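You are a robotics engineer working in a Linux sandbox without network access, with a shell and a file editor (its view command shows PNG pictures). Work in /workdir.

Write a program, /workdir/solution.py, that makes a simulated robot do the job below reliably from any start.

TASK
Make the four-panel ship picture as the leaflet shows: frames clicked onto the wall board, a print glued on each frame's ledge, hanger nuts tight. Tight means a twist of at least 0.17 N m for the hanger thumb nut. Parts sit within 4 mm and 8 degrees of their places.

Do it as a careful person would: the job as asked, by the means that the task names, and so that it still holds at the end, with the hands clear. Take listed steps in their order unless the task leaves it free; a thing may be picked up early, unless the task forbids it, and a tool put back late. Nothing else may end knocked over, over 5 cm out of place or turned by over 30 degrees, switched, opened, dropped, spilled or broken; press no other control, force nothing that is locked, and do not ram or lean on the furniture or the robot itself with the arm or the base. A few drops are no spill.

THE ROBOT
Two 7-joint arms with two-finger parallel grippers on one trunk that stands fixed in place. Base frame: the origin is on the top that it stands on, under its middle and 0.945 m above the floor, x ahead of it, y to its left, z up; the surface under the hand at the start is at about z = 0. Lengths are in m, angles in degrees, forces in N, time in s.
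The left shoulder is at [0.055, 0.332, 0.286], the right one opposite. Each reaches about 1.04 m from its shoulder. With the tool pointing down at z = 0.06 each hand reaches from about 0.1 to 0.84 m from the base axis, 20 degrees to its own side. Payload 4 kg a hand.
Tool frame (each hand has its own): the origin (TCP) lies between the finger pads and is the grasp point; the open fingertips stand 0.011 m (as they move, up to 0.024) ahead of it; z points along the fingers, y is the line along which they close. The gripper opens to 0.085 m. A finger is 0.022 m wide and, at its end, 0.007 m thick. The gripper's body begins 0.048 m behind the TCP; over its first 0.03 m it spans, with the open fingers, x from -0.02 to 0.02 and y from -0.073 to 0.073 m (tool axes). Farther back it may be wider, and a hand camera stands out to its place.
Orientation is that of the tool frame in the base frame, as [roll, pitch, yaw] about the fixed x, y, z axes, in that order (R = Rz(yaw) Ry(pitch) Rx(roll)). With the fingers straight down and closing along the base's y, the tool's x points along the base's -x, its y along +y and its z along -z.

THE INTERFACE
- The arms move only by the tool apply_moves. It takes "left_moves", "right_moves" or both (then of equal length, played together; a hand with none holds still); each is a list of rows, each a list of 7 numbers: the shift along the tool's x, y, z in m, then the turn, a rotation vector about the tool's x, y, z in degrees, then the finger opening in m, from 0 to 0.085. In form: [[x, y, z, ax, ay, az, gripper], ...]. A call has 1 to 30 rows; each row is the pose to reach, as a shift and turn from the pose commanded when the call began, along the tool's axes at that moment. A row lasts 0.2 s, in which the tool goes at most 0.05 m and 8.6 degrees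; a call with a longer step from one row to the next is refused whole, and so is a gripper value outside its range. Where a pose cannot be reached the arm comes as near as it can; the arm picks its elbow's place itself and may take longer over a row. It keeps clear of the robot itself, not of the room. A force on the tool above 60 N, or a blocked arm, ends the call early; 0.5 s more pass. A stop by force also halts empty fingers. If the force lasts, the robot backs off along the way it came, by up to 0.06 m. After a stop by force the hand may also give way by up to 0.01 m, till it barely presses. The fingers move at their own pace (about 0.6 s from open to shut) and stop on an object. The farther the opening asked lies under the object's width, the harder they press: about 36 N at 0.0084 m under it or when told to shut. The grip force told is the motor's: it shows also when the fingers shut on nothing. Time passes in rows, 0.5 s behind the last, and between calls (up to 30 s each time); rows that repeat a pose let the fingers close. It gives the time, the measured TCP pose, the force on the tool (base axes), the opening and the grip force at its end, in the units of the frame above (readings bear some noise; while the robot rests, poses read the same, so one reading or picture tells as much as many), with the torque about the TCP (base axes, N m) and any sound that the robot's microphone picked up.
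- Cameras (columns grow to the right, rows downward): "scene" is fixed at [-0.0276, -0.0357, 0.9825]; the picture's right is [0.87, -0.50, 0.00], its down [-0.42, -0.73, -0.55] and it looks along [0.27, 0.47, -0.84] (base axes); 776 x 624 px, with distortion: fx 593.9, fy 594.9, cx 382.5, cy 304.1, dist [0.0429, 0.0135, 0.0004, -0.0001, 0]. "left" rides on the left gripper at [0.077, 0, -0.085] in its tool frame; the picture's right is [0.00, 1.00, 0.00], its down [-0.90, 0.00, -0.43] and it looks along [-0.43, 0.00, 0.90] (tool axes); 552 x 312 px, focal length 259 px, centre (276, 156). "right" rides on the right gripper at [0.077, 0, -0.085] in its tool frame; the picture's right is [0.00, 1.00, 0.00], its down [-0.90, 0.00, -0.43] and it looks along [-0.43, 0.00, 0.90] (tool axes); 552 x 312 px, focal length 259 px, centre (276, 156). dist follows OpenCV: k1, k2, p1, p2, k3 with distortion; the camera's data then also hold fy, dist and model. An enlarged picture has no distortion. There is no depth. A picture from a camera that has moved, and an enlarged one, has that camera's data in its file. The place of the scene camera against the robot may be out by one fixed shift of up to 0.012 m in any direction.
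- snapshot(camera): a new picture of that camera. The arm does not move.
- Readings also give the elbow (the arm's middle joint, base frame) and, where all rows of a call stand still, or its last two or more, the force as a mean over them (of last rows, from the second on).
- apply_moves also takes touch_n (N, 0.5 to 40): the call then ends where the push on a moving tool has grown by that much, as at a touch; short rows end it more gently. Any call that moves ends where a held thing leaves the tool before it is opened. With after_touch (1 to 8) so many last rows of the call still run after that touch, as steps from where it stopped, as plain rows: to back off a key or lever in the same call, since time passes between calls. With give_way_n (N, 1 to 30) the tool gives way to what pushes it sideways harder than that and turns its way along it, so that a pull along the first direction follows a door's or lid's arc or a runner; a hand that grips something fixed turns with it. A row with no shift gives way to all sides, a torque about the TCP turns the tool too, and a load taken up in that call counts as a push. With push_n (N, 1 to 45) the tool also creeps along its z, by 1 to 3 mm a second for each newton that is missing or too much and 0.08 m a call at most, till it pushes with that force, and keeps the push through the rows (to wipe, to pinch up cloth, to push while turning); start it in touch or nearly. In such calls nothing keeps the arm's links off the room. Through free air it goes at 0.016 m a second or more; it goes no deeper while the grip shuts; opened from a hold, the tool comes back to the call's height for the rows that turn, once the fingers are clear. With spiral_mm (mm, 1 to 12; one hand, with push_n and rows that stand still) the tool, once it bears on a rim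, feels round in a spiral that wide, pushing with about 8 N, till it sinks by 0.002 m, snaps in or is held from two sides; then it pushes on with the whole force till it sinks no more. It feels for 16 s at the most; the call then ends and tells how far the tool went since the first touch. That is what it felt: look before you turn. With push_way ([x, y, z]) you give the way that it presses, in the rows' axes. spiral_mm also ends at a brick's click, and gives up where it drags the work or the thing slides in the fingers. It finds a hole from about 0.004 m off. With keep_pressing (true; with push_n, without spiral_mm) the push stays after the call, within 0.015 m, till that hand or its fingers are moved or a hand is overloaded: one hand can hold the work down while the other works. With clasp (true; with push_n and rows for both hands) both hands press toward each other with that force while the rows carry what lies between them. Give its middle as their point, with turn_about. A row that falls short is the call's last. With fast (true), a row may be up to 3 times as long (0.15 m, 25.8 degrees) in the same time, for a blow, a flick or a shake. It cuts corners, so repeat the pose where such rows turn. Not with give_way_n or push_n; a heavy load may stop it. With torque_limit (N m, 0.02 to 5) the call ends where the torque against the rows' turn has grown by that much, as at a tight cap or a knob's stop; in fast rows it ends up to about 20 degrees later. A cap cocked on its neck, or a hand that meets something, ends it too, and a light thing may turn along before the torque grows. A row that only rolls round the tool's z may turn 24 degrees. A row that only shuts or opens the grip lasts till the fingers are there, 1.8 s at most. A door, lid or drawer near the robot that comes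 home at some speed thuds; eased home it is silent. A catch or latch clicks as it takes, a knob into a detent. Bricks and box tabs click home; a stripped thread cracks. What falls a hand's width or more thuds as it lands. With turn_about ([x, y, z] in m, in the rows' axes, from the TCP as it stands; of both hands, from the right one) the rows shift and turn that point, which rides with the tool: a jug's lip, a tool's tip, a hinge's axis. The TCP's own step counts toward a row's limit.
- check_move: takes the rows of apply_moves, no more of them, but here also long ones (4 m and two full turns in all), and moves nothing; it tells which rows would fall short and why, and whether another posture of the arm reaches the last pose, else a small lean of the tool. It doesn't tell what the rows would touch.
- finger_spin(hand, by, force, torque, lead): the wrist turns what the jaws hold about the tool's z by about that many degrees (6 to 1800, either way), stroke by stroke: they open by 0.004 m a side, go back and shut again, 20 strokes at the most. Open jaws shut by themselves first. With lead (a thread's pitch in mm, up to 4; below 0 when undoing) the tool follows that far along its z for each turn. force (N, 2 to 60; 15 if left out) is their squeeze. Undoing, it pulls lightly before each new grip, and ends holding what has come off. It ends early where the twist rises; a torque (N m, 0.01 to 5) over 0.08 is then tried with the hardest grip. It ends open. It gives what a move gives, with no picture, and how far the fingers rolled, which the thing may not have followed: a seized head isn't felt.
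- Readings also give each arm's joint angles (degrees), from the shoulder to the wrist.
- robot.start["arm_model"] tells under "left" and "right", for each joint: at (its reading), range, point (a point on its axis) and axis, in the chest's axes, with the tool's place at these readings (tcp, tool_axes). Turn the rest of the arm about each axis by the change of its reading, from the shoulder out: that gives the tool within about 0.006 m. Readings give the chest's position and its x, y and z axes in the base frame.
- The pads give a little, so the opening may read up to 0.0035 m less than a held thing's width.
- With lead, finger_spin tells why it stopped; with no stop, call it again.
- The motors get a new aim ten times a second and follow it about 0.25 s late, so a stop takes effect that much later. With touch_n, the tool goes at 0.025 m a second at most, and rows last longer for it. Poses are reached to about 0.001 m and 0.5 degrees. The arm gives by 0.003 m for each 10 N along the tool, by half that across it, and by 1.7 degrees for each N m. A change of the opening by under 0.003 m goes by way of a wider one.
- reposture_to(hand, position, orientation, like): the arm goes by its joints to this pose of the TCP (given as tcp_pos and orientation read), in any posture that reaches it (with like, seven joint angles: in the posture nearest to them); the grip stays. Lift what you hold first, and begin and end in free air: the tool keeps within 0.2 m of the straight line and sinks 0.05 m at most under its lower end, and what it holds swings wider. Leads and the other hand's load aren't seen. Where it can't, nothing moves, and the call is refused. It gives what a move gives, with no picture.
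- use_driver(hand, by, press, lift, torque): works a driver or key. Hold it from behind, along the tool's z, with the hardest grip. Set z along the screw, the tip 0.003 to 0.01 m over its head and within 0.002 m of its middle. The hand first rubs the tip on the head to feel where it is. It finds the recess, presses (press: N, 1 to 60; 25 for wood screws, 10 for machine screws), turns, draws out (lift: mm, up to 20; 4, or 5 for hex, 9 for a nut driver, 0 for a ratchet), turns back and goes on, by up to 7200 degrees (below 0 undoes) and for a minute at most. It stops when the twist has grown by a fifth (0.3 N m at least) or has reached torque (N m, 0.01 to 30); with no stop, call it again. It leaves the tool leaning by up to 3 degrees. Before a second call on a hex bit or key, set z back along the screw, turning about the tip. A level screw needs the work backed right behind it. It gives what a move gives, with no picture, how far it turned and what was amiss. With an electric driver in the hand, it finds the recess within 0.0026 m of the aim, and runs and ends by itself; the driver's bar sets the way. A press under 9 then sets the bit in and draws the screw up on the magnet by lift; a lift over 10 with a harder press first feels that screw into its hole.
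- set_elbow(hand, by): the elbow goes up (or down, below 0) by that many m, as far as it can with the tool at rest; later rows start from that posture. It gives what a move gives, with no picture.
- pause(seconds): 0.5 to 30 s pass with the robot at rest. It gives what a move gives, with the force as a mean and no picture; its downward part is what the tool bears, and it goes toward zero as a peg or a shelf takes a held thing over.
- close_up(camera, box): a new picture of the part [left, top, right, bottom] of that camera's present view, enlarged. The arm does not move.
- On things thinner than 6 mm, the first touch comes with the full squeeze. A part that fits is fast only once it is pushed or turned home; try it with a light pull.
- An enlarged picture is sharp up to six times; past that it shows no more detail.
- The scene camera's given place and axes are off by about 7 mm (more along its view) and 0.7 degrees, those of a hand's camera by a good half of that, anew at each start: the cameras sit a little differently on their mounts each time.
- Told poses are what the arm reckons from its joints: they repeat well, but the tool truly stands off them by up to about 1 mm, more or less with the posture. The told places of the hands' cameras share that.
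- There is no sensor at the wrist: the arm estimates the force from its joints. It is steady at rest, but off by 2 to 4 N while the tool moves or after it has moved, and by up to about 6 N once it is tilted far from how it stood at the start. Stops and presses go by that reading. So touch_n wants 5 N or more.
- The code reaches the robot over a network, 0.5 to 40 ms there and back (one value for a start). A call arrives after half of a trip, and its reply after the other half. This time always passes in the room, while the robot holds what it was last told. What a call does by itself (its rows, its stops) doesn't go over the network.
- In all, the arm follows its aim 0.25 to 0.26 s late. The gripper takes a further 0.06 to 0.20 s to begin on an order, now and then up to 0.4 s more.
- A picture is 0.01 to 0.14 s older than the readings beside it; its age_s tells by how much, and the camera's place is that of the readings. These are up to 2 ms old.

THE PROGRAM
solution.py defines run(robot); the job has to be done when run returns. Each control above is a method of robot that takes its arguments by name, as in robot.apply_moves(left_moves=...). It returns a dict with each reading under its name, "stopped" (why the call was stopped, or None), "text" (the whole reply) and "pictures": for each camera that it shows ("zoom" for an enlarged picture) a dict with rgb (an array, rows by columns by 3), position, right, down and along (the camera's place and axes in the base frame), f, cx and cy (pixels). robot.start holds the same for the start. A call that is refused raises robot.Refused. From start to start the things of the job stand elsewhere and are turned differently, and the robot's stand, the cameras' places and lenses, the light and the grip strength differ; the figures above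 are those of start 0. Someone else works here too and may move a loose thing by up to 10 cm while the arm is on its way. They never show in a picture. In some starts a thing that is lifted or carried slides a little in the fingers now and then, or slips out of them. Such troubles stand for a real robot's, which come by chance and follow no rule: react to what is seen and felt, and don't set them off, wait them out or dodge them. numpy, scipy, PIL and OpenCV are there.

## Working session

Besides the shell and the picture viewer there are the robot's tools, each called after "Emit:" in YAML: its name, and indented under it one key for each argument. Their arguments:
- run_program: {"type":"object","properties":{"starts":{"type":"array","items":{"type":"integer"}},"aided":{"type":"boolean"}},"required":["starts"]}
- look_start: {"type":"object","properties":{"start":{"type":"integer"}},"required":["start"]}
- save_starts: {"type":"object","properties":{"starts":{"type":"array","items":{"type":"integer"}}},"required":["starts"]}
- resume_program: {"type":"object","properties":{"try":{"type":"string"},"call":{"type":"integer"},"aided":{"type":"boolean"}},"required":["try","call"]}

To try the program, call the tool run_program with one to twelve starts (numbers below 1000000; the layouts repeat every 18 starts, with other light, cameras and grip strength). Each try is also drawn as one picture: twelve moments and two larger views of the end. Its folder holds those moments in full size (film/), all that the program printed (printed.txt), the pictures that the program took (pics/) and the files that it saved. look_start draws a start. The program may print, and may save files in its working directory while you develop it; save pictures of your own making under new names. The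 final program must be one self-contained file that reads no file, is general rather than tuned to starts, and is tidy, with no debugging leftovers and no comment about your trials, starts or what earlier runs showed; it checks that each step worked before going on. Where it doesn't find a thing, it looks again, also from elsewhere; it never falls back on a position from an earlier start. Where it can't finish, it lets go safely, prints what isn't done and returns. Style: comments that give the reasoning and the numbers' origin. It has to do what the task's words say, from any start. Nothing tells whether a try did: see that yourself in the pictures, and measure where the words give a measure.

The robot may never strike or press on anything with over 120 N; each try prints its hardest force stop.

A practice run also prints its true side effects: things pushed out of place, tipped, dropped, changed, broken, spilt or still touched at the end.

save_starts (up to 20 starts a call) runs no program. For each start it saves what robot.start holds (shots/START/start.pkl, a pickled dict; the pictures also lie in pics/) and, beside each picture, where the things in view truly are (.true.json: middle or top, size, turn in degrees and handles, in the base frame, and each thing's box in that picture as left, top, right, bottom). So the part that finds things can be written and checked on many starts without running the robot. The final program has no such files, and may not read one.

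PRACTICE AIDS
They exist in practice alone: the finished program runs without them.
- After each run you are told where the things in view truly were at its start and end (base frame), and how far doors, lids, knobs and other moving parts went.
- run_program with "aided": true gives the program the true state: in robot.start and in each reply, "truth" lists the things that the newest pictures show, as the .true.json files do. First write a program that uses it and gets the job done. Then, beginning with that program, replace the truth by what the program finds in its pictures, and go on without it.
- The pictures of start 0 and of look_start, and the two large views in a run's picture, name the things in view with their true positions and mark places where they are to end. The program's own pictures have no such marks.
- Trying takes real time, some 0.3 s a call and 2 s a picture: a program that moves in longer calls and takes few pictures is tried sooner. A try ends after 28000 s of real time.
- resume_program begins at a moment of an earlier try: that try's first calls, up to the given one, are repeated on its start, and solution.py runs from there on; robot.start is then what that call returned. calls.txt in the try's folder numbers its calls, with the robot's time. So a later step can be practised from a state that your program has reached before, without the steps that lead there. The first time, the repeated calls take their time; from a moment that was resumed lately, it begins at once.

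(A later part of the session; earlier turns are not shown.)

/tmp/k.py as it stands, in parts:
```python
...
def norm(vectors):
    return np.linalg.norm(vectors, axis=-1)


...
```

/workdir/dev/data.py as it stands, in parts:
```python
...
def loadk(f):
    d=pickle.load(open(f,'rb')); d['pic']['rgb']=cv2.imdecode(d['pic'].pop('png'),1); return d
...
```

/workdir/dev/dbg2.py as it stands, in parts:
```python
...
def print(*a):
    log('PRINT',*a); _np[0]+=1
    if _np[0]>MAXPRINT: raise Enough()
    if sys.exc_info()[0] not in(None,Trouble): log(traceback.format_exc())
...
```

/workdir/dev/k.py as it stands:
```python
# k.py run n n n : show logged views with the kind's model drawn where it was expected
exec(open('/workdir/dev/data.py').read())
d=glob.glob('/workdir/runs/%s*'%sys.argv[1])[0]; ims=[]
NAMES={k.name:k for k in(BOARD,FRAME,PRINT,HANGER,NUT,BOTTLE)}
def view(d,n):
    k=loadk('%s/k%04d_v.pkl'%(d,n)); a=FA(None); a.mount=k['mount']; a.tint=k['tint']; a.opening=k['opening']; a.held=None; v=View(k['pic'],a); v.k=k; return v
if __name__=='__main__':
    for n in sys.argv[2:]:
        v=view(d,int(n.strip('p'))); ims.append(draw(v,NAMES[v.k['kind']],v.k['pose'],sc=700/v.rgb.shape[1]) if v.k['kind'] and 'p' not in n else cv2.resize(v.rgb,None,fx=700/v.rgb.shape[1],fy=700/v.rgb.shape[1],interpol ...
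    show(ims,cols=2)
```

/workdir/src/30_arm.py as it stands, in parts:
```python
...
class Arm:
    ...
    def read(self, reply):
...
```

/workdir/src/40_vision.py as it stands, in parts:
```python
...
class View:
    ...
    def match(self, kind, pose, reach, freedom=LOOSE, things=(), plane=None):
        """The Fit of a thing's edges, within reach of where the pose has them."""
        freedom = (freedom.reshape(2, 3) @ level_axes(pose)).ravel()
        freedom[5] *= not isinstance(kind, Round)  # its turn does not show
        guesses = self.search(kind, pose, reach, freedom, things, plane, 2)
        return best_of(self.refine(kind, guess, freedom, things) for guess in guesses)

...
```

```bash
cd /workdir; cat dev/dbg.py dev/dbg2.py; cat runs/046_start22[03]/printed.txt
```

```text
# ================= development only
import builtins, time, pickle, json, os
_log=None
def log(*a):
    global _log
    if _log is None: _log=open('log.txt','w')
    builtins.print(*a,file=_log,flush=True)
np.set_printoptions(precision=4,suppress=True,linewidth=200)
class Spy:
    def __init__(s,robot): s.r=robot; s.start=robot.start; s.Refused=robot.Refused; s.n=0; s.last=robot.start; s.truth=robot.start.get('truth'); s.t0=time.time(); s.alltruth={}
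    def __getattr__(s,name):
        f=getattr(s.r,name)
        def g(**kw):
            t=time.time()
            if s.n>globals().get('MAXCALLS',9999): raise Enough()
            try: r=f(**kw)
            except s.Refused as e: log('   REFUSED',name,str(e)[:200]); raise
            s.n+=1; s.last=r
            if r.get('truth'):
                s.truth=r['truth']
                for u in s.truth: s.alltruth[u['name'],tuple(np.round(u['centre'][:2],2))]=u
            if name in('snapshot','close_up'): log(f'  #{s.n} {name} {kw.get("camera")}'); return r
            h=kw.get('hand') or ('right' if 'right_moves' in kw else 'left')
            o={k:v for k,v in kw.items() if k not in('hand','position','orientation','like','left_moves','right_moves')}
            rows=kw.get(h+'_moves'); what=f'{len(rows)}r{np.round(np.array(rows[-1])*[1e3,1e3,1e3,1,1,1,1e3],1).tolist()}' if rows else ''
            if 'like' in kw: what='dq=%.0f'%np.abs(np.array(kw['like'])-r[h+'_joint angles']).max()
            extra=[l[:260] for l in r['text'].split('\n') if l and not l.startswith(('left_','right_','chest','time_s','left joints allow','right joints allow'))]
            log(f"  #{s.n} {h[0]} t={r['time_s']:.0f} {name[:6]} {what} {o or ''} p={np.round(np.array(r[h+'_tcp_pos'])*1e3,1).tolist()} f={r[h+'_ft_force']} w={r[h+'_gripper_width']*1e3:.1f} gf={r[h+'_grip_force']} tz={r[h+'_ft_torque'][2]} q={np.round(r[h+'_joint angles']).astype(int).tolist()} {extra or ''}")
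            return r
        return g
def truths(robot,name): return [t for t in robot.truth if name in t['name']]
def tr(robot,name): log('   TRUTH',[(t['name'],t['centre'],t.get('yaw'),t.get('tilt')) for t in truths(robot,name)])
def tpose(t): return flat(*t['centre'],t['yaw'])
def resumed(robot,s):
    if 'arm_model' not in robot.start:
        st=pickle.load(open(f'/workdir/shots/{s}/start.pkl','rb'))
        robot.start={**robot.pause(seconds=.5),'arm_model':st['arm_model'],'truth':robot.start.get('truth')}
def keep(arm,pic,tag):
    arm.robot.k=getattr(arm.robot,'__dict__').get('k',0)+1
    d={k:v for k,v in pic.items() if k!='rgb'}; d['png']=cv2.imencode('.png',pic['rgb'])[1]
    pickle.dump(dict(pic=d,tool=arm.pose,opening=arm.opening,side=arm.side,truth=arm.robot.truth,tag=tag),open('k%03d_%s.pkl'%(arm.robot.k,tag),'wb'))

_picture=Arm.picture; _vn=[0]
def _pic(self,kind=None,pose=None):
    v=_picture(self,kind,pose)
    if not hasattr(v,'n'):
        r=self.robot.last; p=list(r['pictures'].values())[0]; v.n=self.robot.n
        d={k:x for k,x in p.items() if k!='rgb'}; d['png']=cv2.imencode('.png',p['rgb'])[1]
        pickle.dump(dict(pic=d,tool=self.pose,opening=self.opening,side=self.side,truth=r.get('truth'),tag='v',mount=self.mount,tint=self.tint,kind=kind and kind.name,pose=pose),open('k%04d_v.pkl'%v.n,'wb'))
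    return v
Arm.picture=_pic

# ---- job debugging: logs, state for resuming
import traceback
RESUME=None
class Enough(BaseException): pass
MAXCALLS=1300; MAXPRINT=14; _np=[0]
def print(*a):
    log('PRINT',*a); _np[0]+=1
    if _np[0]>MAXPRINT: raise Enough()
    if sys.exc_info()[0] not in(None,Trouble): log(traceback.format_exc())
KINDS=dict(BOARD=BOARD,FRAME=FRAME,PRINT=PRINT,HANGER=HANGER,NUT=NUT,BOTTLE=BOTTLE,HANGER_REST=HANGER_REST,PRINT_REST=PRINT_REST,LEAFLET=LEAFLET,PRINT_BACK=PRINT_BACK,STUD=STUD,MOUNTED_FRAME=MOUNTED_FRAME)
class Pk(pickle.Pickler):
    def persistent_id(s,o):
        if isinstance(o,Kind): return next((k for k,v in KINDS.items() if v is o),None) or ('framed',[float(l[0][:,0].mean()) for l in o.loops[9:]])
        if isinstance(o,Spy): return 'robot'
        if isinstance(o,type) and o.__name__ in('Job','Arm','Room','Scout','Thing','Chain','Grip') and o is globals()[o.__name__]: return o.__name__
class Un(pickle.Unpickler):
    def persistent_load(s,k): return framed(k[1]) if type(k) is tuple else s.robot if k=='robot' else KINDS.get(k) or globals()[k]
import sys,types
def _reg():
    m=sys.modules.setdefault(Job.__module__,types.ModuleType(Job.__module__))
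    for k in('Job','Arm','Room','Scout','Thing','Chain','Grip'): setattr(m,k,globals()[k])
def nearest(robot,name,p):
    c=[u for u in robot.truth or [] if 'size' in u and name.split()[-1] in u['name'] and ('rest' in u['name'])==('rest' in name) and ('print' not in name or u['name']==name)]
    return min(c,key=lambda u:norm(np.array(u['centre'])-p[:3,3]),default=None)
_match=View.match
def _m(self,kind,pose,reach,*a,**k):
    r=_match(self,kind,pose,reach,*a,**k); f=sys._getframe(1).f_code.co_name
    if f=='locate': f=sys._getframe(2).f_code.co_name
    if f not in('find','calibrate','fit_mount','<listcomp>','find_leaflet','fit') or f=='<listcomp>' and sys._getframe(2).f_code.co_name!='fit_mount':
        d=inverse(pose)@r[1]; s=f'    ~{f} {kind.name} n={len(r[0][0].points)} share={r[2]:.2f}/{r[3]:.2f} d={np.round(d[:3,3]*1e3,1).tolist()} r={np.round(rotvec_of(d),1).tolist()}'
        u=nearest(self.arm.robot,kind.name if kind is not PRINT else ' print',r[1]) if kind is not PRINT else min([u for u in self.arm.robot.truth or [] if u['name'].endswith(' print')],key=lambda u:norm(np.array(u['centre'])-r[1][:3,3]),default=None)
        if u: s+=f" | vs truth {np.round((r[1][:3,3]-u['centre'])*1e3,1).tolist()} yaw {wrap(yaw_of(r[1])-u['yaw'],kind.period):.1f} tilt {tilt_of(r[1]):.0f}/{u['tilt']}"
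        log(s)
    return r
View.match=_m
_tu=Arm.true_up
def _t(self,pose):
    e=lambda: (np.round((self.pose-pose)[:3,3]*1e3,1).tolist(),np.round(rotvec_of(inverse(pose)@self.pose),1).tolist())
    a=e(); _tu(self,pose); log('    ~true_up',a,'->',e())
Arm.true_up=_t
_pick=Mover.pick
def _p(self,thing,plan):
    if plan.arm: log(f'    ~pick {thing.name} at {np.round(thing.pose[:3,3],3).tolist()} {plan.arm.side} cost {plan.cost:.0f} tilt {180-tilt_of(plan.pose):.0f} final {plan.grip.final}')
    return _pick(self,thing,plan)
Mover.pick=_p
_feel=Job.feel
def _f(self,*a,**k):
    r=_feel(self,*a,**k); log('    ~feel high %.1f'%(r[1]*1e3)); return r
Job.feel=_f
def report(job):
    robot=job.arms[0].robot; robot.snapshot(camera='scene'); b=[u for u in robot.truth or [] if u['name']=='wall board']
    if not b: return
    B=inverse(flat(*b[0]['centre'][:2],0,b[0]['yaw']))
    log('    ~on board:',[(u['name'].split()[-2][:5],*np.round(carry(B,u['centre'])*1e3).astype(int).tolist(),round(wrap(u['yaw']-b[0]['yaw'])),u['tilt']) for u in robot.truth if 'tilt' in u and u is not b[0] and (np.abs(carry(B,u['centre'])[:2])<[.185,.11]).all()])
_ins=Scout.inspect
def _i(self,thing):
    p=thing.pose; r=_ins(self,thing); rb=self.room.arms[0].robot; s=f'    ~inspect {thing.name} from {np.round(p[:3,3]*1e3).astype(int).tolist()} {r}'
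    u=nearest(rb,thing.name,thing.pose)
    if u: s+=f" | vs truth {np.round((thing.pose[:3,3]-u['centre'])*1e3,1).tolist()} yaw {wrap(yaw_of(thing.pose)-u['yaw'],thing.kind.period):.1f} tilt {tilt_of(thing.pose):.0f}/{u['tilt']}"
    log(s); return r
Scout.inspect=_i
_seek=Scout.seek; _miss=[0]
def _sk(self,thing):
    log('    ~seek',thing.name,np.round(thing.pose[:3,3],3).tolist()); r=_seek(self,thing)
    if not r:
        log('PRINT (lost %s)'%thing.name); _miss[0]+=1
        if _miss[0]>2: raise Enough()
    return r
Scout.seek=_sk
def run(robot):
  try:
    _reg(); spy=Spy(robot)
    if RESUME:
        u=Un(open(RESUME,'rb')); u.robot=spy; job,i,spy.n,start=u.load(); spy.start=start
    else: job,i=Job(spy),0
    steps=job.steps()
    while i<len(steps):
        Pk(open('state%02d_call%d.pkl'%(i,spy.n),'wb')).dump((job,i,spy.n,spy.start))
        log('STEP',i,steps[i][0],'call',spy.n,'t',round(spy.last.get('time_s',0)))
        if 'SKIP' in globals() and i in SKIP: i+=1; continue
        if 'HOOK' in globals() and HOOK(job,i): return
        if 'SKIP' in globals() and i in SKIP: i+=1; continue
        if not job.attempt(*steps[i]): log('FAILED'); break
        if i==0:
            for t in job.room.things:
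                if t.kind is not PRINT_REST and spy.alltruth: log('    ~'+cmp(spy,t))
            json.dump([u for u in spy.alltruth.values() if 'yaw' in u],open('truth.json','w'))
        i+=1
    job.attempt('return',job.return_bottle); job.attempt('clear',job.clear_hands); report(job); log('END',i,len(steps))
  except Enough: log('ENOUGH')
  except Exception: log(traceback.format_exc())
def cmp(robot,t):
    c=[u for u in robot.alltruth.values() if 'size' in u and (t.name.split()[-1] in u['name'])and('rest' in u['name'])==('rest' in t.name) and (t.kind is not PRINT or u['name']==t.name)]
    if not c: return f'{t.name} ? {t.pose[:3,3]}'
    u=min(c,key=lambda u:norm(np.array(u['centre'][:2])-t.pose[:2,3]))
    return f"{t.name}: d={np.round((t.pose[:3,3]-u['centre'])*1e3,1).tolist()} yaw {wrap(yaw_of(t.pose)-u['yaw'],360 if t.kind is PRINT else t.kind.period):.1f} tilt {tilt_of(t.pose):.0f}/{u['tilt']}"
press the wave print: the right arm was stopped: stopped in row 3 (right hand): the held thing left the tool; the commanded pose is now the measured one
press the wave print: the right arm was stopped: stopped in row 2 (right hand): the held thing left the tool; the commanded pose is now the measured one
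press the wave print: the right arm was stopped: stopped in row 2 (right hand): the held thing left the tool; the commanded pose is now the measured one
press the wave print: the right arm was stopped: stopped in row 3 (right hand): the held thing left the tool; the commanded pose is now the measured one
press the wave print: the wave print lies 4.8 mm high
press the wave print: the wave print lies 5.0 mm high
press the wave print: the wave print lies 5.0 mm high
press the wave print: the wave print lies 4.8 mm high
press the wave print: the wave print lies 4.8 mm high
press the wave print: the wave print lies 4.9 mm high
Not done: press the wave print; put on hanger 1; put on hanger 2; put on nut 1; tighten nut 1; put on nut 2; tighten nut 2
press the rock print: the rock print lies 4.3 mm high
press the rock print: the rock print lies 4.5 mm high
press the rock print: the rock print lies 4.1 mm high
press the rock print: the rock print lies 4.2 mm high
press the rock print: the rock print lies 4.3 mm high
press the rock print: the rock print lies 4.4 mm high
press the rock print: the rock print lies 4.3 mm high
press the rock print: the rock print lies 4.2 mm high
press the rock print: the rock print lies 4.2 mm high
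press the rock print: the rock print lies 4.2 mm high
Not done: press the rock print; glue on the bow print; press the bow print; glue on the stern print; press the stern print; glue on the wave print; press the wave print; put on hanger 1; put on hanger 2; put on nut 1; tighten nut 1; put on nut 2; tighten nut 2
```

```bash
cd /workdir; cat > dev/a47.py <<'E'
import sys,re,glob,pickle
A=sys.argv[1:]; sys.argv=['','035']
exec(open('/workdir/dev/k.py').read().split("if __name__")[0])
for r in A:
    d='/workdir/runs/'+r; L=open(d+'/log.txt').read().split('\n'); print('==',r)
    last=None; name=None; n=None
    for i,l in enumerate(L):
        m=re.match(r'  #(\d+) (snapshot|close_up)',l)
        if m: n=int(m.group(1))
        if l.startswith('STEP') and 'glue on' in l: name=l.split('the ')[1].split(' call')[0]; print(' ',name)
        if '~pick' in l and 'print' in l or 'EXPERIMENT off' in l: print('   ',l.strip())
        if '~INTO centre' in l or '~inspect' in l and name and name in l and 'from' in l:
            try: k=loadk('%s/k%04d_v.pkl'%(d,n))
            except Exception: continue
            p=[u for u in k['truth'] if u['name']==name]; fs=[u for u in k['truth'] if 'frame' in u['name']]
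            if not p or not fs: continue
            p=p[0]; f=min(fs,key=lambda u:norm(np.array(u['centre'])-p['centre']))
            if norm(np.array(f['centre'])-p['centre'])>.03: continue
            print('      #%d'%n,'centre' if 'INTO' in l else 'AFTER ','print-frame',np.round((np.array(p['centre'])-f['centre'])*1e3).tolist(),'yaw',p['yaw'],f['yaw'],'tilt',p['tilt'],'tcp',np.round(k['tool'][:3,3]*1e3,1).tolist(),'print',np.round(np.array(p['centre'])*1e3).tolist(), l.split('centre')[1] if 'INTO' in l else '')
E
OMP_NUM_THREADS=1 python3 dev/a47.py 047_start210 047_start220 047_start223 047_start217 047_start222 047_start227
```

```text
== 047_start210
  rock print
    ~pick rock print at [0.453, -0.42, 0.02] right cost 14 tilt 0 final True
      #199 centre print-frame [1.0, 0.0, 22.0] yaw -85.0 -85.0 tilt 1 tcp [182.5, 41.1, 55.4] print [184.0, 42.0, 47.0]  [ 0.14 -0.02] -0.4
      #203 AFTER  print-frame [1.0, 0.0, 9.0] yaw -85.0 -85.0 tilt 0 tcp [131.3, 40.8, 131.2] print [184.0, 42.0, 34.0] 
  bow print
    ~pick bow print at [0.289, -0.421, 0.02] right cost 13 tilt 12 final True
      #232 centre print-frame [1.0, 0.0, 21.0] yaw -85.0 -85.0 tilt 0 tcp [191.7, -47.7, 57.3] print [192.0, -46.0, 46.0]  [ 0.53 -0.9 ] -0.16
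      #235 centre print-frame [0.0, -1.0, 21.0] yaw -85.0 -85.0 tilt 1 tcp [190.6, -48.8, 57.2] print [191.0, -47.0, 46.0]  [-0.46  0.14] -0.02
      #239 AFTER  print-frame [0.0, -2.0, 9.0] yaw -85.0 -85.0 tilt 0 tcp [242.2, -49.5, 131.2] print [191.0, -48.0, 34.0] 
  stern print
    ~pick stern print at [0.453, -0.51, 0.02] right cost 16 tilt 12 final True
      #269 centre print-frame [1.0, 0.0, 21.0] yaw -85.0 -85.0 tilt 1 tcp [198.9, -136.3, 57.2] print [200.0, -135.0, 46.0]  [-0.05 -0.26] -0.02
      #273 AFTER  print-frame [1.0, 0.0, 9.0] yaw -85.0 -85.0 tilt 0 tcp [249.7, -137.4, 131.3] print [200.0, -135.0, 34.0] 
  wave print
    ~pick wave print at [0.289, -0.511, 0.02] right cost 25 tilt 12 final True
      #304 centre print-frame [1.0, 0.0, 22.0] yaw -85.0 -85.0 tilt 1 tcp [232.8, -222.6, 57.4] print [208.0, -224.0, 47.0]  [-0.74 -0.86] 0.17
      #307 centre print-frame [-1.0, 1.0, 21.0] yaw -85.0 -85.0 tilt 2 tcp [231.4, -222.2, 57.2] print [206.0, -223.0, 46.0]  [-0.38  0.68] 0.17
      #310 centre print-frame [0.0, 2.0, 22.0] yaw -84.0 -85.0 tilt 1 tcp [232.7, -221.0, 57.2] print [207.0, -222.0, 47.0]  [ 0.77 -0.22] -0.35
      #313 centre print-frame [0.0, 0.0, 21.0] yaw -85.0 -85.0 tilt 2 tcp [232.2, -223.0, 57.3] print [207.0, -224.0, 46.0]  [-1.1  -0.22] 0.05
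      #319 AFTER  print-frame [0.0, 1.0, 9.0] yaw -84.0 -85.0 tilt 0 tcp [257.5, -224.8, 131.1] print [207.0, -223.0, 34.0] 
== 047_start220
  rock print
    ~pick rock print at [0.395, 0.146, 0.02] left cost 12 tilt 12 final True
      #163 centre print-frame [1.0, 0.0, 21.0] yaw -90.0 90.0 tilt 2 tcp [251.5, 633.8, 57.6] print [251.0, 634.0, 46.0]  [ 0.75 -1.93] -0.1
      #166 centre print-frame [-1.0, -1.0, 21.0] yaw -90.0 90.0 tilt 2 tcp [249.5, 633.2, 57.7] print [249.0, 633.0, 46.0]  [0.63 1.93] -0.03
      #169 centre print-frame [0.0, -1.0, 21.0] yaw -90.0 90.0 tilt 2 tcp [250.7, 632.7, 57.6] print [250.0, 633.0, 46.0]  [-0.36 -0.71] 0.06
      #172 centre print-frame [0.0, -1.0, 21.0] yaw -90.0 90.0 tilt 2 tcp [250.8, 632.6, 57.6] print [250.0, 633.0, 46.0]  [-0.59 -0.8 ] -0.12
      #178 AFTER  print-frame [-1.0, 0.0, 9.0] yaw -90.0 90.0 tilt 0 tcp [295.1, 608.0, 131.4] print [249.0, 634.0, 34.0] 
  bow print
    ~pick bow print at [0.231, 0.138, 0.02] left cost 15 tilt 12 final True
      #208 centre print-frame [0.0, 0.0, 22.0] yaw -90.0 -90.0 tilt 1 tcp [251.0, 544.7, 57.6] print [250.0, 545.0, 47.0]  [ 0.3  -1.36] -0.03
      #211 centre print-frame [-2.0, -1.0, 22.0] yaw -90.0 -90.0 tilt 1 tcp [249.4, 544.6, 57.7] print [248.0, 544.0, 47.0]  [-1.16  1.35] 0.5
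      #214 centre print-frame [0.0, 1.0, 22.0] yaw -89.0 -90.0 tilt 1 tcp [251.4, 546.2, 57.8] print [250.0, 546.0, 47.0]  [ 1.47 -1.88] -0.6
      #217 centre print-frame [-1.0, -1.0, 22.0] yaw -90.0 -90.0 tilt 1 tcp [249.6, 544.2, 57.6] print [249.0, 544.0, 47.0]  [-2.86  1.67] -0.12
      #223 AFTER  print-frame [0.0, 1.0, 9.0] yaw -90.0 -90.0 tilt 0 tcp [294.3, 519.5, 131.3] print [250.0, 546.0, 34.0] 
  stern print
    ~pick stern print at [0.399, 0.056, 0.02] left cost 16 tilt 12 final True
      #252 centre print-frame [0.0, -1.0, 22.0] yaw -90.0 -90.0 tilt 1 tcp [251.2, 455.3, 57.5] print [250.0, 455.0, 47.0]  [ 0.08 -1.96] 0.06
      #255 centre print-frame [-2.0, -1.0, 22.0] yaw -90.0 -90.0 tilt 1 tcp [248.7, 455.3, 57.6] print [248.0, 455.0, 47.0]  [-0.16  1.91] -0.39
      #258 centre print-frame [0.0, 0.0, 22.0] yaw -90.0 -90.0 tilt 0 tcp [250.5, 455.9, 57.5] print [250.0, 456.0, 47.0]  [ 0.74 -1.11] 0.14
      #261 centre print-frame [-1.0, -1.0, 22.0] yaw -90.0 -90.0 tilt 0 tcp [249.6, 454.5, 57.5] print [249.0, 455.0, 47.0]  [-0.7   1.39] 0.11
      #267 AFTER  print-frame [1.0, 0.0, 9.0] yaw -90.0 -90.0 tilt 0 tcp [293.8, 429.4, 131.2] print [251.0, 456.0, 34.0] 
  wave print
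    ~pick wave print at [0.234, 0.048, 0.02] left cost 20 tilt 12 final True
      #297 centre print-frame [0.0, 0.0, 21.0] yaw -91.0 90.0 tilt 1 tcp [252.1, 366.7, 57.9] print [250.0, 367.0, 46.0]  [ 1.87 -2.87] 1.17
      #300 centre print-frame [-3.0, -2.0, 21.0] yaw -89.0 90.0 tilt 2 tcp [249.2, 364.3, 57.9] print [247.0, 365.0, 46.0]  [-1.33  2.95] -1.37
      #303 centre print-frame [0.0, 0.0, 21.0] yaw -91.0 90.0 tilt 2 tcp [251.7, 366.6, 57.9] print [250.0, 367.0, 46.0]  [ 0.91 -1.17] 0.2
      #306 centre print-frame [-1.0, -2.0, 21.0] yaw -91.0 90.0 tilt 1 tcp [251.0, 364.9, 57.6] print [249.0, 365.0, 46.0]  [-1.21 -2.5 ] 0.4
      #312 AFTER  print-frame [-3.0, 0.0, 11.0] yaw -90.0 90.0 tilt 2 tcp [275.4, 410.8, 131.1] print [247.0, 367.0, 36.0] 
      #318 AFTER  print-frame [-3.0, 0.0, 11.0] yaw -90.0 90.0 tilt 2 tcp [292.6, 446.6, 89.1] print [247.0, 367.0, 36.0] 
== 047_start223
  rock print
    ~pick rock print at [0.481, 0.168, 0.02] left cost 20 tilt 12 final True
      #177 centre print-frame [0.0, 0.0, 21.0] yaw 89.0 -91.0 tilt 0 tcp [314.3, 352.1, 57.3] print [314.0, 352.0, 46.0]  [-0.03  1.19] 0.02
      #180 centre print-frame [-1.0, 0.0, 21.0] yaw 89.0 -91.0 tilt 0 tcp [313.4, 352.8, 57.4] print [313.0, 352.0, 46.0]  [-0.49 -2.12] -0.08
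      #183 centre print-frame [2.0, 0.0, 21.0] yaw 89.0 -91.0 tilt 0 tcp [316.2, 351.8, 57.6] print [316.0, 352.0, 46.0]  [0.   1.59] -0.03
      #186 centre print-frame [0.0, 0.0, 21.0] yaw 89.0 -91.0 tilt 0 tcp [314.1, 352.2, 57.4] print [314.0, 352.0, 46.0]  [-0.08  1.2 ] -0.01
      #192 AFTER  print-frame [-2.0, 0.0, 11.0] yaw 89.0 -91.0 tilt 2 tcp [339.3, 395.8, 130.9] print [312.0, 352.0, 36.0] 
  bow print
    ~pick bow print at [0.317, 0.17, 0.02] left cost 27 tilt 0 final True
      #222 centre print-frame [1.0, 0.0, 21.0] yaw 89.0 89.0 tilt 1 tcp [341.3, 440.9, 55.5] print [316.0, 441.0, 46.0]  [-0.77 -0.81] -0.33
      #225 centre print-frame [1.0, -1.0, 21.0] yaw 89.0 89.0 tilt 1 tcp [341.3, 439.3, 55.4] print [316.0, 440.0, 46.0]  [0.74 0.09] 0.32
      #228 centre print-frame [1.0, 0.0, 21.0] yaw 89.0 89.0 tilt 1 tcp [341.2, 440.5, 55.6] print [316.0, 441.0, 46.0]  [-0.56 -0.01] 0.38
      #231 centre print-frame [2.0, 0.0, 21.0] yaw 90.0 89.0 tilt 1 tcp [341.7, 440.8, 55.5] print [317.0, 441.0, 46.0]  [-0.12 -0.94] -0.62
      #237 AFTER  print-frame [2.0, -1.0, 11.0] yaw 89.0 89.0 tilt 2 tcp [340.6, 395.1, 131.5] print [317.0, 440.0, 36.0] 
  stern print
    ~pick stern print at [0.48, 0.079, 0.02] left cost 10 tilt 0 final True
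      #267 centre print-frame [-1.0, 0.0, 21.0] yaw 89.0 -91.0 tilt 1 tcp [317.0, 529.8, 55.6] print [316.0, 530.0, 46.0]  [-0.25 -1.38] -0.05
      #270 centre print-frame [1.0, -1.0, 21.0] yaw 89.0 -91.0 tilt 1 tcp [318.3, 529.2, 55.4] print [318.0, 529.0, 46.0]  [0.52 0.71] -0.02
      #273 centre print-frame [0.0, 0.0, 21.0] yaw 89.0 -91.0 tilt 1 tcp [317.0, 530.0, 55.4] print [317.0, 530.0, 46.0]  [-0.5  -0.62] 0.35
      #276 centre print-frame [2.0, 0.0, 21.0] yaw 90.0 -91.0 tilt 1 tcp [319.2, 529.9, 55.6] print [319.0, 530.0, 46.0]  [-0.18  1.36] -0.48
      #282 AFTER  print-frame [-1.0, -1.0, 9.0] yaw 89.0 -91.0 tilt 0 tcp [341.7, 484.4, 131.7] print [316.0, 529.0, 34.0] 
  wave print
    ~pick wave print at [0.317, 0.079, 0.02] left cost 9 tilt 0 final True
      #312 centre print-frame [0.0, 0.0, 21.0] yaw 89.0 -90.0 tilt 1 tcp [318.0, 619.0, 55.5] print [318.0, 619.0, 46.0]  [-0.59 -0.38] 0.23
      #315 centre print-frame [0.0, 0.0, 22.0] yaw 90.0 -90.0 tilt 1 tcp [318.3, 619.2, 55.7] print [318.0, 619.0, 47.0]  [-0.99  0.  ] -0.07
      #318 centre print-frame [0.0, -2.0, 22.0] yaw 90.0 -90.0 tilt 1 tcp [318.6, 617.0, 55.8] print [318.0, 617.0, 47.0]  [ 1.98 -0.49] 0.61
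      #321 centre print-frame [0.0, 1.0, 21.0] yaw 90.0 -90.0 tilt 1 tcp [318.4, 619.9, 55.3] print [318.0, 620.0, 46.0]  [-1.27 -0.04] -0.26
      #327 AFTER  print-frame [0.0, -1.0, 9.0] yaw 89.0 -90.0 tilt 0 tcp [343.1, 573.6, 131.0] print [318.0, 618.0, 34.0] 
== 047_start217
  rock print
    ~EXPERIMENT offset [0.0009 0.0008 0.3697]
    ~pick rock print at [0.394, 0.124, 0.02] left cost 17 tilt 12 final True
      #163 centre print-frame [1.0, -1.0, 21.0] yaw -88.0 -89.0 tilt 1 tcp [314.9, 593.0, 57.3] print [290.0, 592.0, 46.0]  [-0.6  -1.16] -1.04
      #166 centre print-frame [0.0, 0.0, 21.0] yaw -89.0 -89.0 tilt 1 tcp [313.5, 592.8, 57.3] print [289.0, 593.0, 46.0]  [-0.28  1.77] -0.07
      #169 centre print-frame [1.0, 0.0, 21.0] yaw -89.0 -89.0 tilt 1 tcp [315.3, 593.1, 57.4] print [290.0, 593.0, 46.0]  [-0.09 -1.13] -0.12
      #172 centre print-frame [1.0, 0.0, 21.0] yaw -90.0 -89.0 tilt 1 tcp [314.4, 593.5, 57.1] print [290.0, 593.0, 46.0]  [ 0.16 -1.06] 0.18
      #178 AFTER  print-frame [0.0, 0.0, 9.0] yaw -89.0 -89.0 tilt 0 tcp [339.6, 591.6, 130.8] print [289.0, 593.0, 34.0] 
  bow print
    ~EXPERIMENT offset [0.0012 0.0004 0.4783]
    ~pick bow print at [0.23, 0.133, 0.02] left cost 14 tilt 12 final True
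      #207 centre print-frame [2.0, -1.0, 21.0] yaw -88.0 91.0 tilt 1 tcp [291.6, 502.8, 57.5] print [292.0, 503.0, 46.0]  [ 1.89 -1.29] -0.2
      #210 centre print-frame [0.0, -4.0, 21.0] yaw -88.0 91.0 tilt 1 tcp [290.2, 500.4, 57.3] print [290.0, 500.0, 46.0]  [-3.73  0.43] -0.38
      #213 centre print-frame [0.0, 0.0, 21.0] yaw -89.0 91.0 tilt 1 tcp [290.5, 504.1, 57.4] print [290.0, 504.0, 46.0]  [0.05 0.17] -0.0
      #217 AFTER  print-frame [0.0, -1.0, 9.0] yaw -89.0 91.0 tilt 0 tcp [333.3, 477.0, 131.0] print [290.0, 503.0, 34.0] 
  stern print
    ~EXPERIMENT offset [ 0.0005 -0.0007  0.4998]
    ~pick stern print at [0.388, 0.034, 0.02] left cost 13 tilt 12 final True
      #247 centre print-frame [0.0, 0.0, 22.0] yaw -89.0 91.0 tilt 1 tcp [290.3, 415.1, 57.4] print [292.0, 415.0, 47.0]  [0.11 0.61] -0.36
      #250 centre print-frame [0.0, -1.0, 22.0] yaw -89.0 91.0 tilt 1 tcp [291.3, 413.9, 57.3] print [292.0, 414.0, 47.0]  [-1.01 -0.32] 0.44
      #253 centre print-frame [-1.0, 1.0, 22.0] yaw -88.0 91.0 tilt 0 tcp [290.1, 415.6, 57.3] print [291.0, 416.0, 47.0]  [0.51 1.01] -0.82
      #256 centre print-frame [1.0, 0.0, 22.0] yaw -89.0 91.0 tilt 0 tcp [292.0, 415.1, 57.6] print [293.0, 415.0, 47.0]  [ 0.33 -1.25] -0.1
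      #262 AFTER  print-frame [-1.0, 0.0, 9.0] yaw -89.0 91.0 tilt 0 tcp [334.2, 388.3, 130.9] print [291.0, 415.0, 34.0] 
  wave print
    ~EXPERIMENT offset [ 0.0009 -0.0012  0.634 ]
    ~pick wave print at [0.225, 0.043, 0.02] left cost 14 tilt 12 final True
      #291 centre print-frame [0.0, -1.0, 20.0] yaw -89.0 91.0 tilt 0 tcp [292.2, 324.8, 57.3] print [293.0, 325.0, 45.0]  [-1.03  0.23] -0.41
      #294 centre print-frame [0.0, 1.0, 20.0] yaw -89.0 91.0 tilt 0 tcp [292.1, 326.9, 57.5] print [293.0, 327.0, 45.0]  [0.77 0.52] -0.1
      #297 centre print-frame [1.0, 0.0, 20.0] yaw -89.0 91.0 tilt 0 tcp [292.9, 325.2, 57.3] print [294.0, 326.0, 45.0]  [-0.53 -0.3 ] -0.0
      #301 AFTER  print-frame [-1.0, 0.0, 9.0] yaw -89.0 91.0 tilt 0 tcp [319.4, 281.7, 131.2] print [292.0, 326.0, 34.0] 
== 047_start222
  rock print
    ~EXPERIMENT offset [-0.0003  0.0007  0.3555]
    ~pick rock print at [0.34, 0.161, 0.02] left cost 12 tilt 0 final True
      #169 centre print-frame [0.0, 0.0, 21.0] yaw -179.0 180.0 tilt 1 tcp [314.0, 561.8, 55.2] print [314.0, 563.0, 46.0]  [ 1.   -0.64] -0.57
      #172 centre print-frame [-1.0, 0.0, 22.0] yaw 180.0 180.0 tilt 1 tcp [312.7, 562.1, 55.5] print [313.0, 563.0, 47.0]  [-0.09 -0.5 ] 0.18
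      #175 centre print-frame [-1.0, 0.0, 22.0] yaw 180.0 180.0 tilt 1 tcp [313.2, 562.6, 55.7] print [313.0, 563.0, 47.0]  [ 0.28 -0.14] 0.07
      #179 AFTER  print-frame [-1.0, 0.0, 9.0] yaw 179.0 180.0 tilt 0 tcp [269.2, 587.7, 131.8] print [313.0, 563.0, 34.0] 
  bow print
    ~pick bow print at [0.176, 0.175, 0.02] left cost 24 tilt 12 final True
    ~EXPERIMENT offset [ 0.0009 -0.0003  0.2806]
    ~pick bow print at [0.12, 0.781, 0.002] left cost 24 tilt 12 final True
      #224 centre print-frame [-1.0, 1.0, 13.0] yaw -180.0 180.0 tilt 0 tcp [224.3, 561.8, 57.1] print [224.0, 564.0, 38.0]  [-0.79  0.52] -0.5
      #227 centre print-frame [-1.0, 0.0, 13.0] yaw 180.0 180.0 tilt 0 tcp [224.6, 561.7, 57.1] print [224.0, 563.0, 38.0]  [-0.69  0.28] -0.02
      #230 centre print-frame [0.0, 0.0, 13.0] yaw 180.0 180.0 tilt 0 tcp [225.1, 561.3, 57.3] print [225.0, 563.0, 38.0]  [ 0.18 -0.32] -0.02
      #234 AFTER  print-frame [0.0, 0.0, 9.0] yaw 180.0 180.0 tilt 0 tcp [199.2, 606.0, 131.4] print [225.0, 563.0, 34.0] 
  stern print
    ~EXPERIMENT offset [ 0.0001 -0.0009  0.1828]
    ~pick stern print at [0.332, 0.072, 0.02] left cost 18 tilt 12 final True
      #265 centre print-frame [-1.0, 0.0, 22.0] yaw -180.0 0.0 tilt 2 tcp [135.2, 563.2, 57.3] print [135.0, 563.0, 47.0]  [-1.87  1.9 ] -0.18
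      #268 centre print-frame [1.0, -2.0, 22.0] yaw -180.0 0.0 tilt 2 tcp [137.1, 560.7, 57.4] print [137.0, 561.0, 47.0]  [ 2.07 -1.91] -0.24
      #271 centre print-frame [-1.0, 0.0, 22.0] yaw 179.0 0.0 tilt 2 tcp [135.5, 562.8, 57.5] print [135.0, 563.0, 47.0]  [1.47 1.48] 0.05
      #274 centre print-frame [-3.0, -2.0, 22.0] yaw 180.0 0.0 tilt 2 tcp [133.3, 561.1, 57.6] print [133.0, 561.0, 47.0]  [-2.21 -1.62] 0.35
      #280 AFTER  print-frame [0.0, 0.0, 9.0] yaw -179.0 0.0 tilt 0 tcp [110.4, 606.1, 131.4] print [136.0, 563.0, 34.0] 
  wave print
    ~EXPERIMENT offset [ 0.0002 -0.0002  0.7976]
    ~pick wave print at [0.169, 0.085, 0.02] left cost 34 tilt 0 final True
      #312 centre print-frame [-1.0, 1.0, 21.0] yaw -179.0 0.0 tilt 1 tcp [46.3, 587.5, 55.4] print [46.0, 563.0, 46.0]  [-0.88  1.91] -0.69
      #315 centre print-frame [0.0, -1.0, 21.0] yaw -179.0 0.0 tilt 1 tcp [46.7, 585.4, 55.5] print [47.0, 561.0, 46.0]  [-0.51 -3.12] -0.26
      #318 centre print-frame [1.0, 2.0, 21.0] yaw -180.0 0.0 tilt 1 tcp [48.1, 588.2, 55.4] print [48.0, 564.0, 46.0]  [0.29 1.2 ] 0.15
      #321 centre print-frame [0.0, 1.0, 21.0] yaw -180.0 0.0 tilt 1 tcp [47.5, 587.7, 55.4] print [47.0, 563.0, 46.0]  [-0.15  2.23] 0.08
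      #327 AFTER  print-frame [1.0, 0.0, 9.0] yaw -180.0 0.0 tilt 0 tcp [2.7, 587.9, 130.7] print [48.0, 562.0, 34.0] 
== 047_start227
  rock print
    ~EXPERIMENT offset [-0.     -0.     -0.5229]
    ~pick rock print at [0.43, 0.165, 0.02] left cost 25 tilt 12 final True
    ~EXPERIMENT offset [-0.     -0.     -0.5229]
    ~pick rock print at [0.43, 0.165, 0.02] left cost 23 tilt 12 final True
      #202 centre print-frame [0.0, 1.0, 22.0] yaw 0.0 -180.0 tilt 1 tcp [88.7, 524.2, 57.6] print [88.0, 497.0, 47.0]  [ 0.5  -3.29] 0.61
      #205 centre print-frame [0.0, -4.0, 22.0] yaw 0.0 -180.0 tilt 1 tcp [88.3, 519.9, 57.6] print [88.0, 492.0, 47.0]  [0.55 4.44] 0.45
      #208 centre print-frame [1.0, 1.0, 22.0] yaw 1.0 -180.0 tilt 1 tcp [88.9, 524.3, 57.5] print [89.0, 497.0, 47.0]  [-0.37 -0.4 ] 0.0
      #212 AFTER  print-frame [1.0, 2.0, 9.0] yaw 0.0 -180.0 tilt 0 tcp [134.1, 522.7, 130.9] print [89.0, 498.0, 34.0] 
  bow print
    ~EXPERIMENT offset [ 0.0004 -0.0002  0.0013]
    ~pick bow print at [0.266, 0.168, 0.02] left cost 20 tilt 12 final True
      #241 centre print-frame [0.0, 1.0, 19.0] yaw 1.0 -179.0 tilt 1 tcp [177.7, 499.5, 56.9] print [177.0, 498.0, 44.0]  [ 0.03 -0.24] 0.03
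      #245 AFTER  print-frame [0.0, 1.0, 9.0] yaw 0.0 -179.0 tilt 0 tcp [229.6, 498.5, 131.4] print [177.0, 498.0, 34.0] 
  stern print
    ~EXPERIMENT offset [ 0.0009  0.0015 -0.7899]
    ~pick stern print at [0.428, 0.075, 0.02] left cost 15 tilt 12 final True
    ~EXPERIMENT offset [ 0.0009  0.0015 -0.7899]
    ~pick stern print at [0.422, 0.064, 0.02] left cost 12 tilt 12 final True
    ~EXPERIMENT offset [ 0.0009  0.0015 -0.7899]
    ~pick stern print at [0.466, -0.044, 0.002] left cost 27 tilt 12 final True
      #360 centre print-frame [1.0, 2.0, 14.0] yaw -1.0 0.0 tilt 0 tcp [267.5, 501.8, 57.6] print [267.0, 500.0, 39.0]  [-0.29 -2.05] 1.2
      #363 centre print-frame [1.0, -1.0, 14.0] yaw 1.0 0.0 tilt 0 tcp [267.0, 499.4, 57.6] print [267.0, 497.0, 39.0]  [-0.38  0.72] -0.34
      #366 centre print-frame [0.0, 0.0, 14.0] yaw 0.0 0.0 tilt 0 tcp [266.8, 500.8, 57.5] print [266.0, 498.0, 39.0]  [ 0.29 -0.74] 0.26
      #369 centre print-frame [1.0, 0.0, 14.0] yaw 1.0 0.0 tilt 0 tcp [267.3, 499.8, 57.8] print [267.0, 498.0, 39.0]  [0.01 0.2 ] -0.18
      #373 AFTER  print-frame [1.0, 0.0, 9.0] yaw 1.0 0.0 tilt 0 tcp [240.5, 543.7, 131.1] print [267.0, 498.0, 34.0] 
  wave print
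    ~EXPERIMENT offset [-0.0012  0.0001  0.6623]
    ~pick wave print at [0.264, 0.078, 0.02] left cost 11 tilt 0 final True
      #401 centre print-frame [0.0, 0.0, 22.0] yaw 1.0 0.0 tilt 1 tcp [355.4, 500.7, 55.9] print [355.0, 499.0, 47.0]  [-0.34 -1.77] -0.55
      #404 centre print-frame [-2.0, -2.0, 22.0] yaw 1.0 0.0 tilt 1 tcp [354.2, 498.3, 56.0] print [353.0, 497.0, 47.0]  [2.48 0.9 ] -0.69
      #407 centre print-frame [1.0, -1.0, 22.0] yaw 0.0 0.0 tilt 1 tcp [357.2, 499.3, 55.8] print [356.0, 498.0, 47.0]  [-0.84  0.2 ] 0.16
      #410 centre print-frame [1.0, 0.0, 22.0] yaw 0.0 0.0 tilt 1 tcp [356.4, 500.0, 55.9] print [356.0, 499.0, 47.0]  [-1.46 -0.81] 1.0
      #416 AFTER  print-frame [0.0, -1.0, 9.0] yaw 1.0 0.0 tilt 0 tcp [355.8, 448.9, 131.4] print [355.0, 498.0, 34.0] 
```

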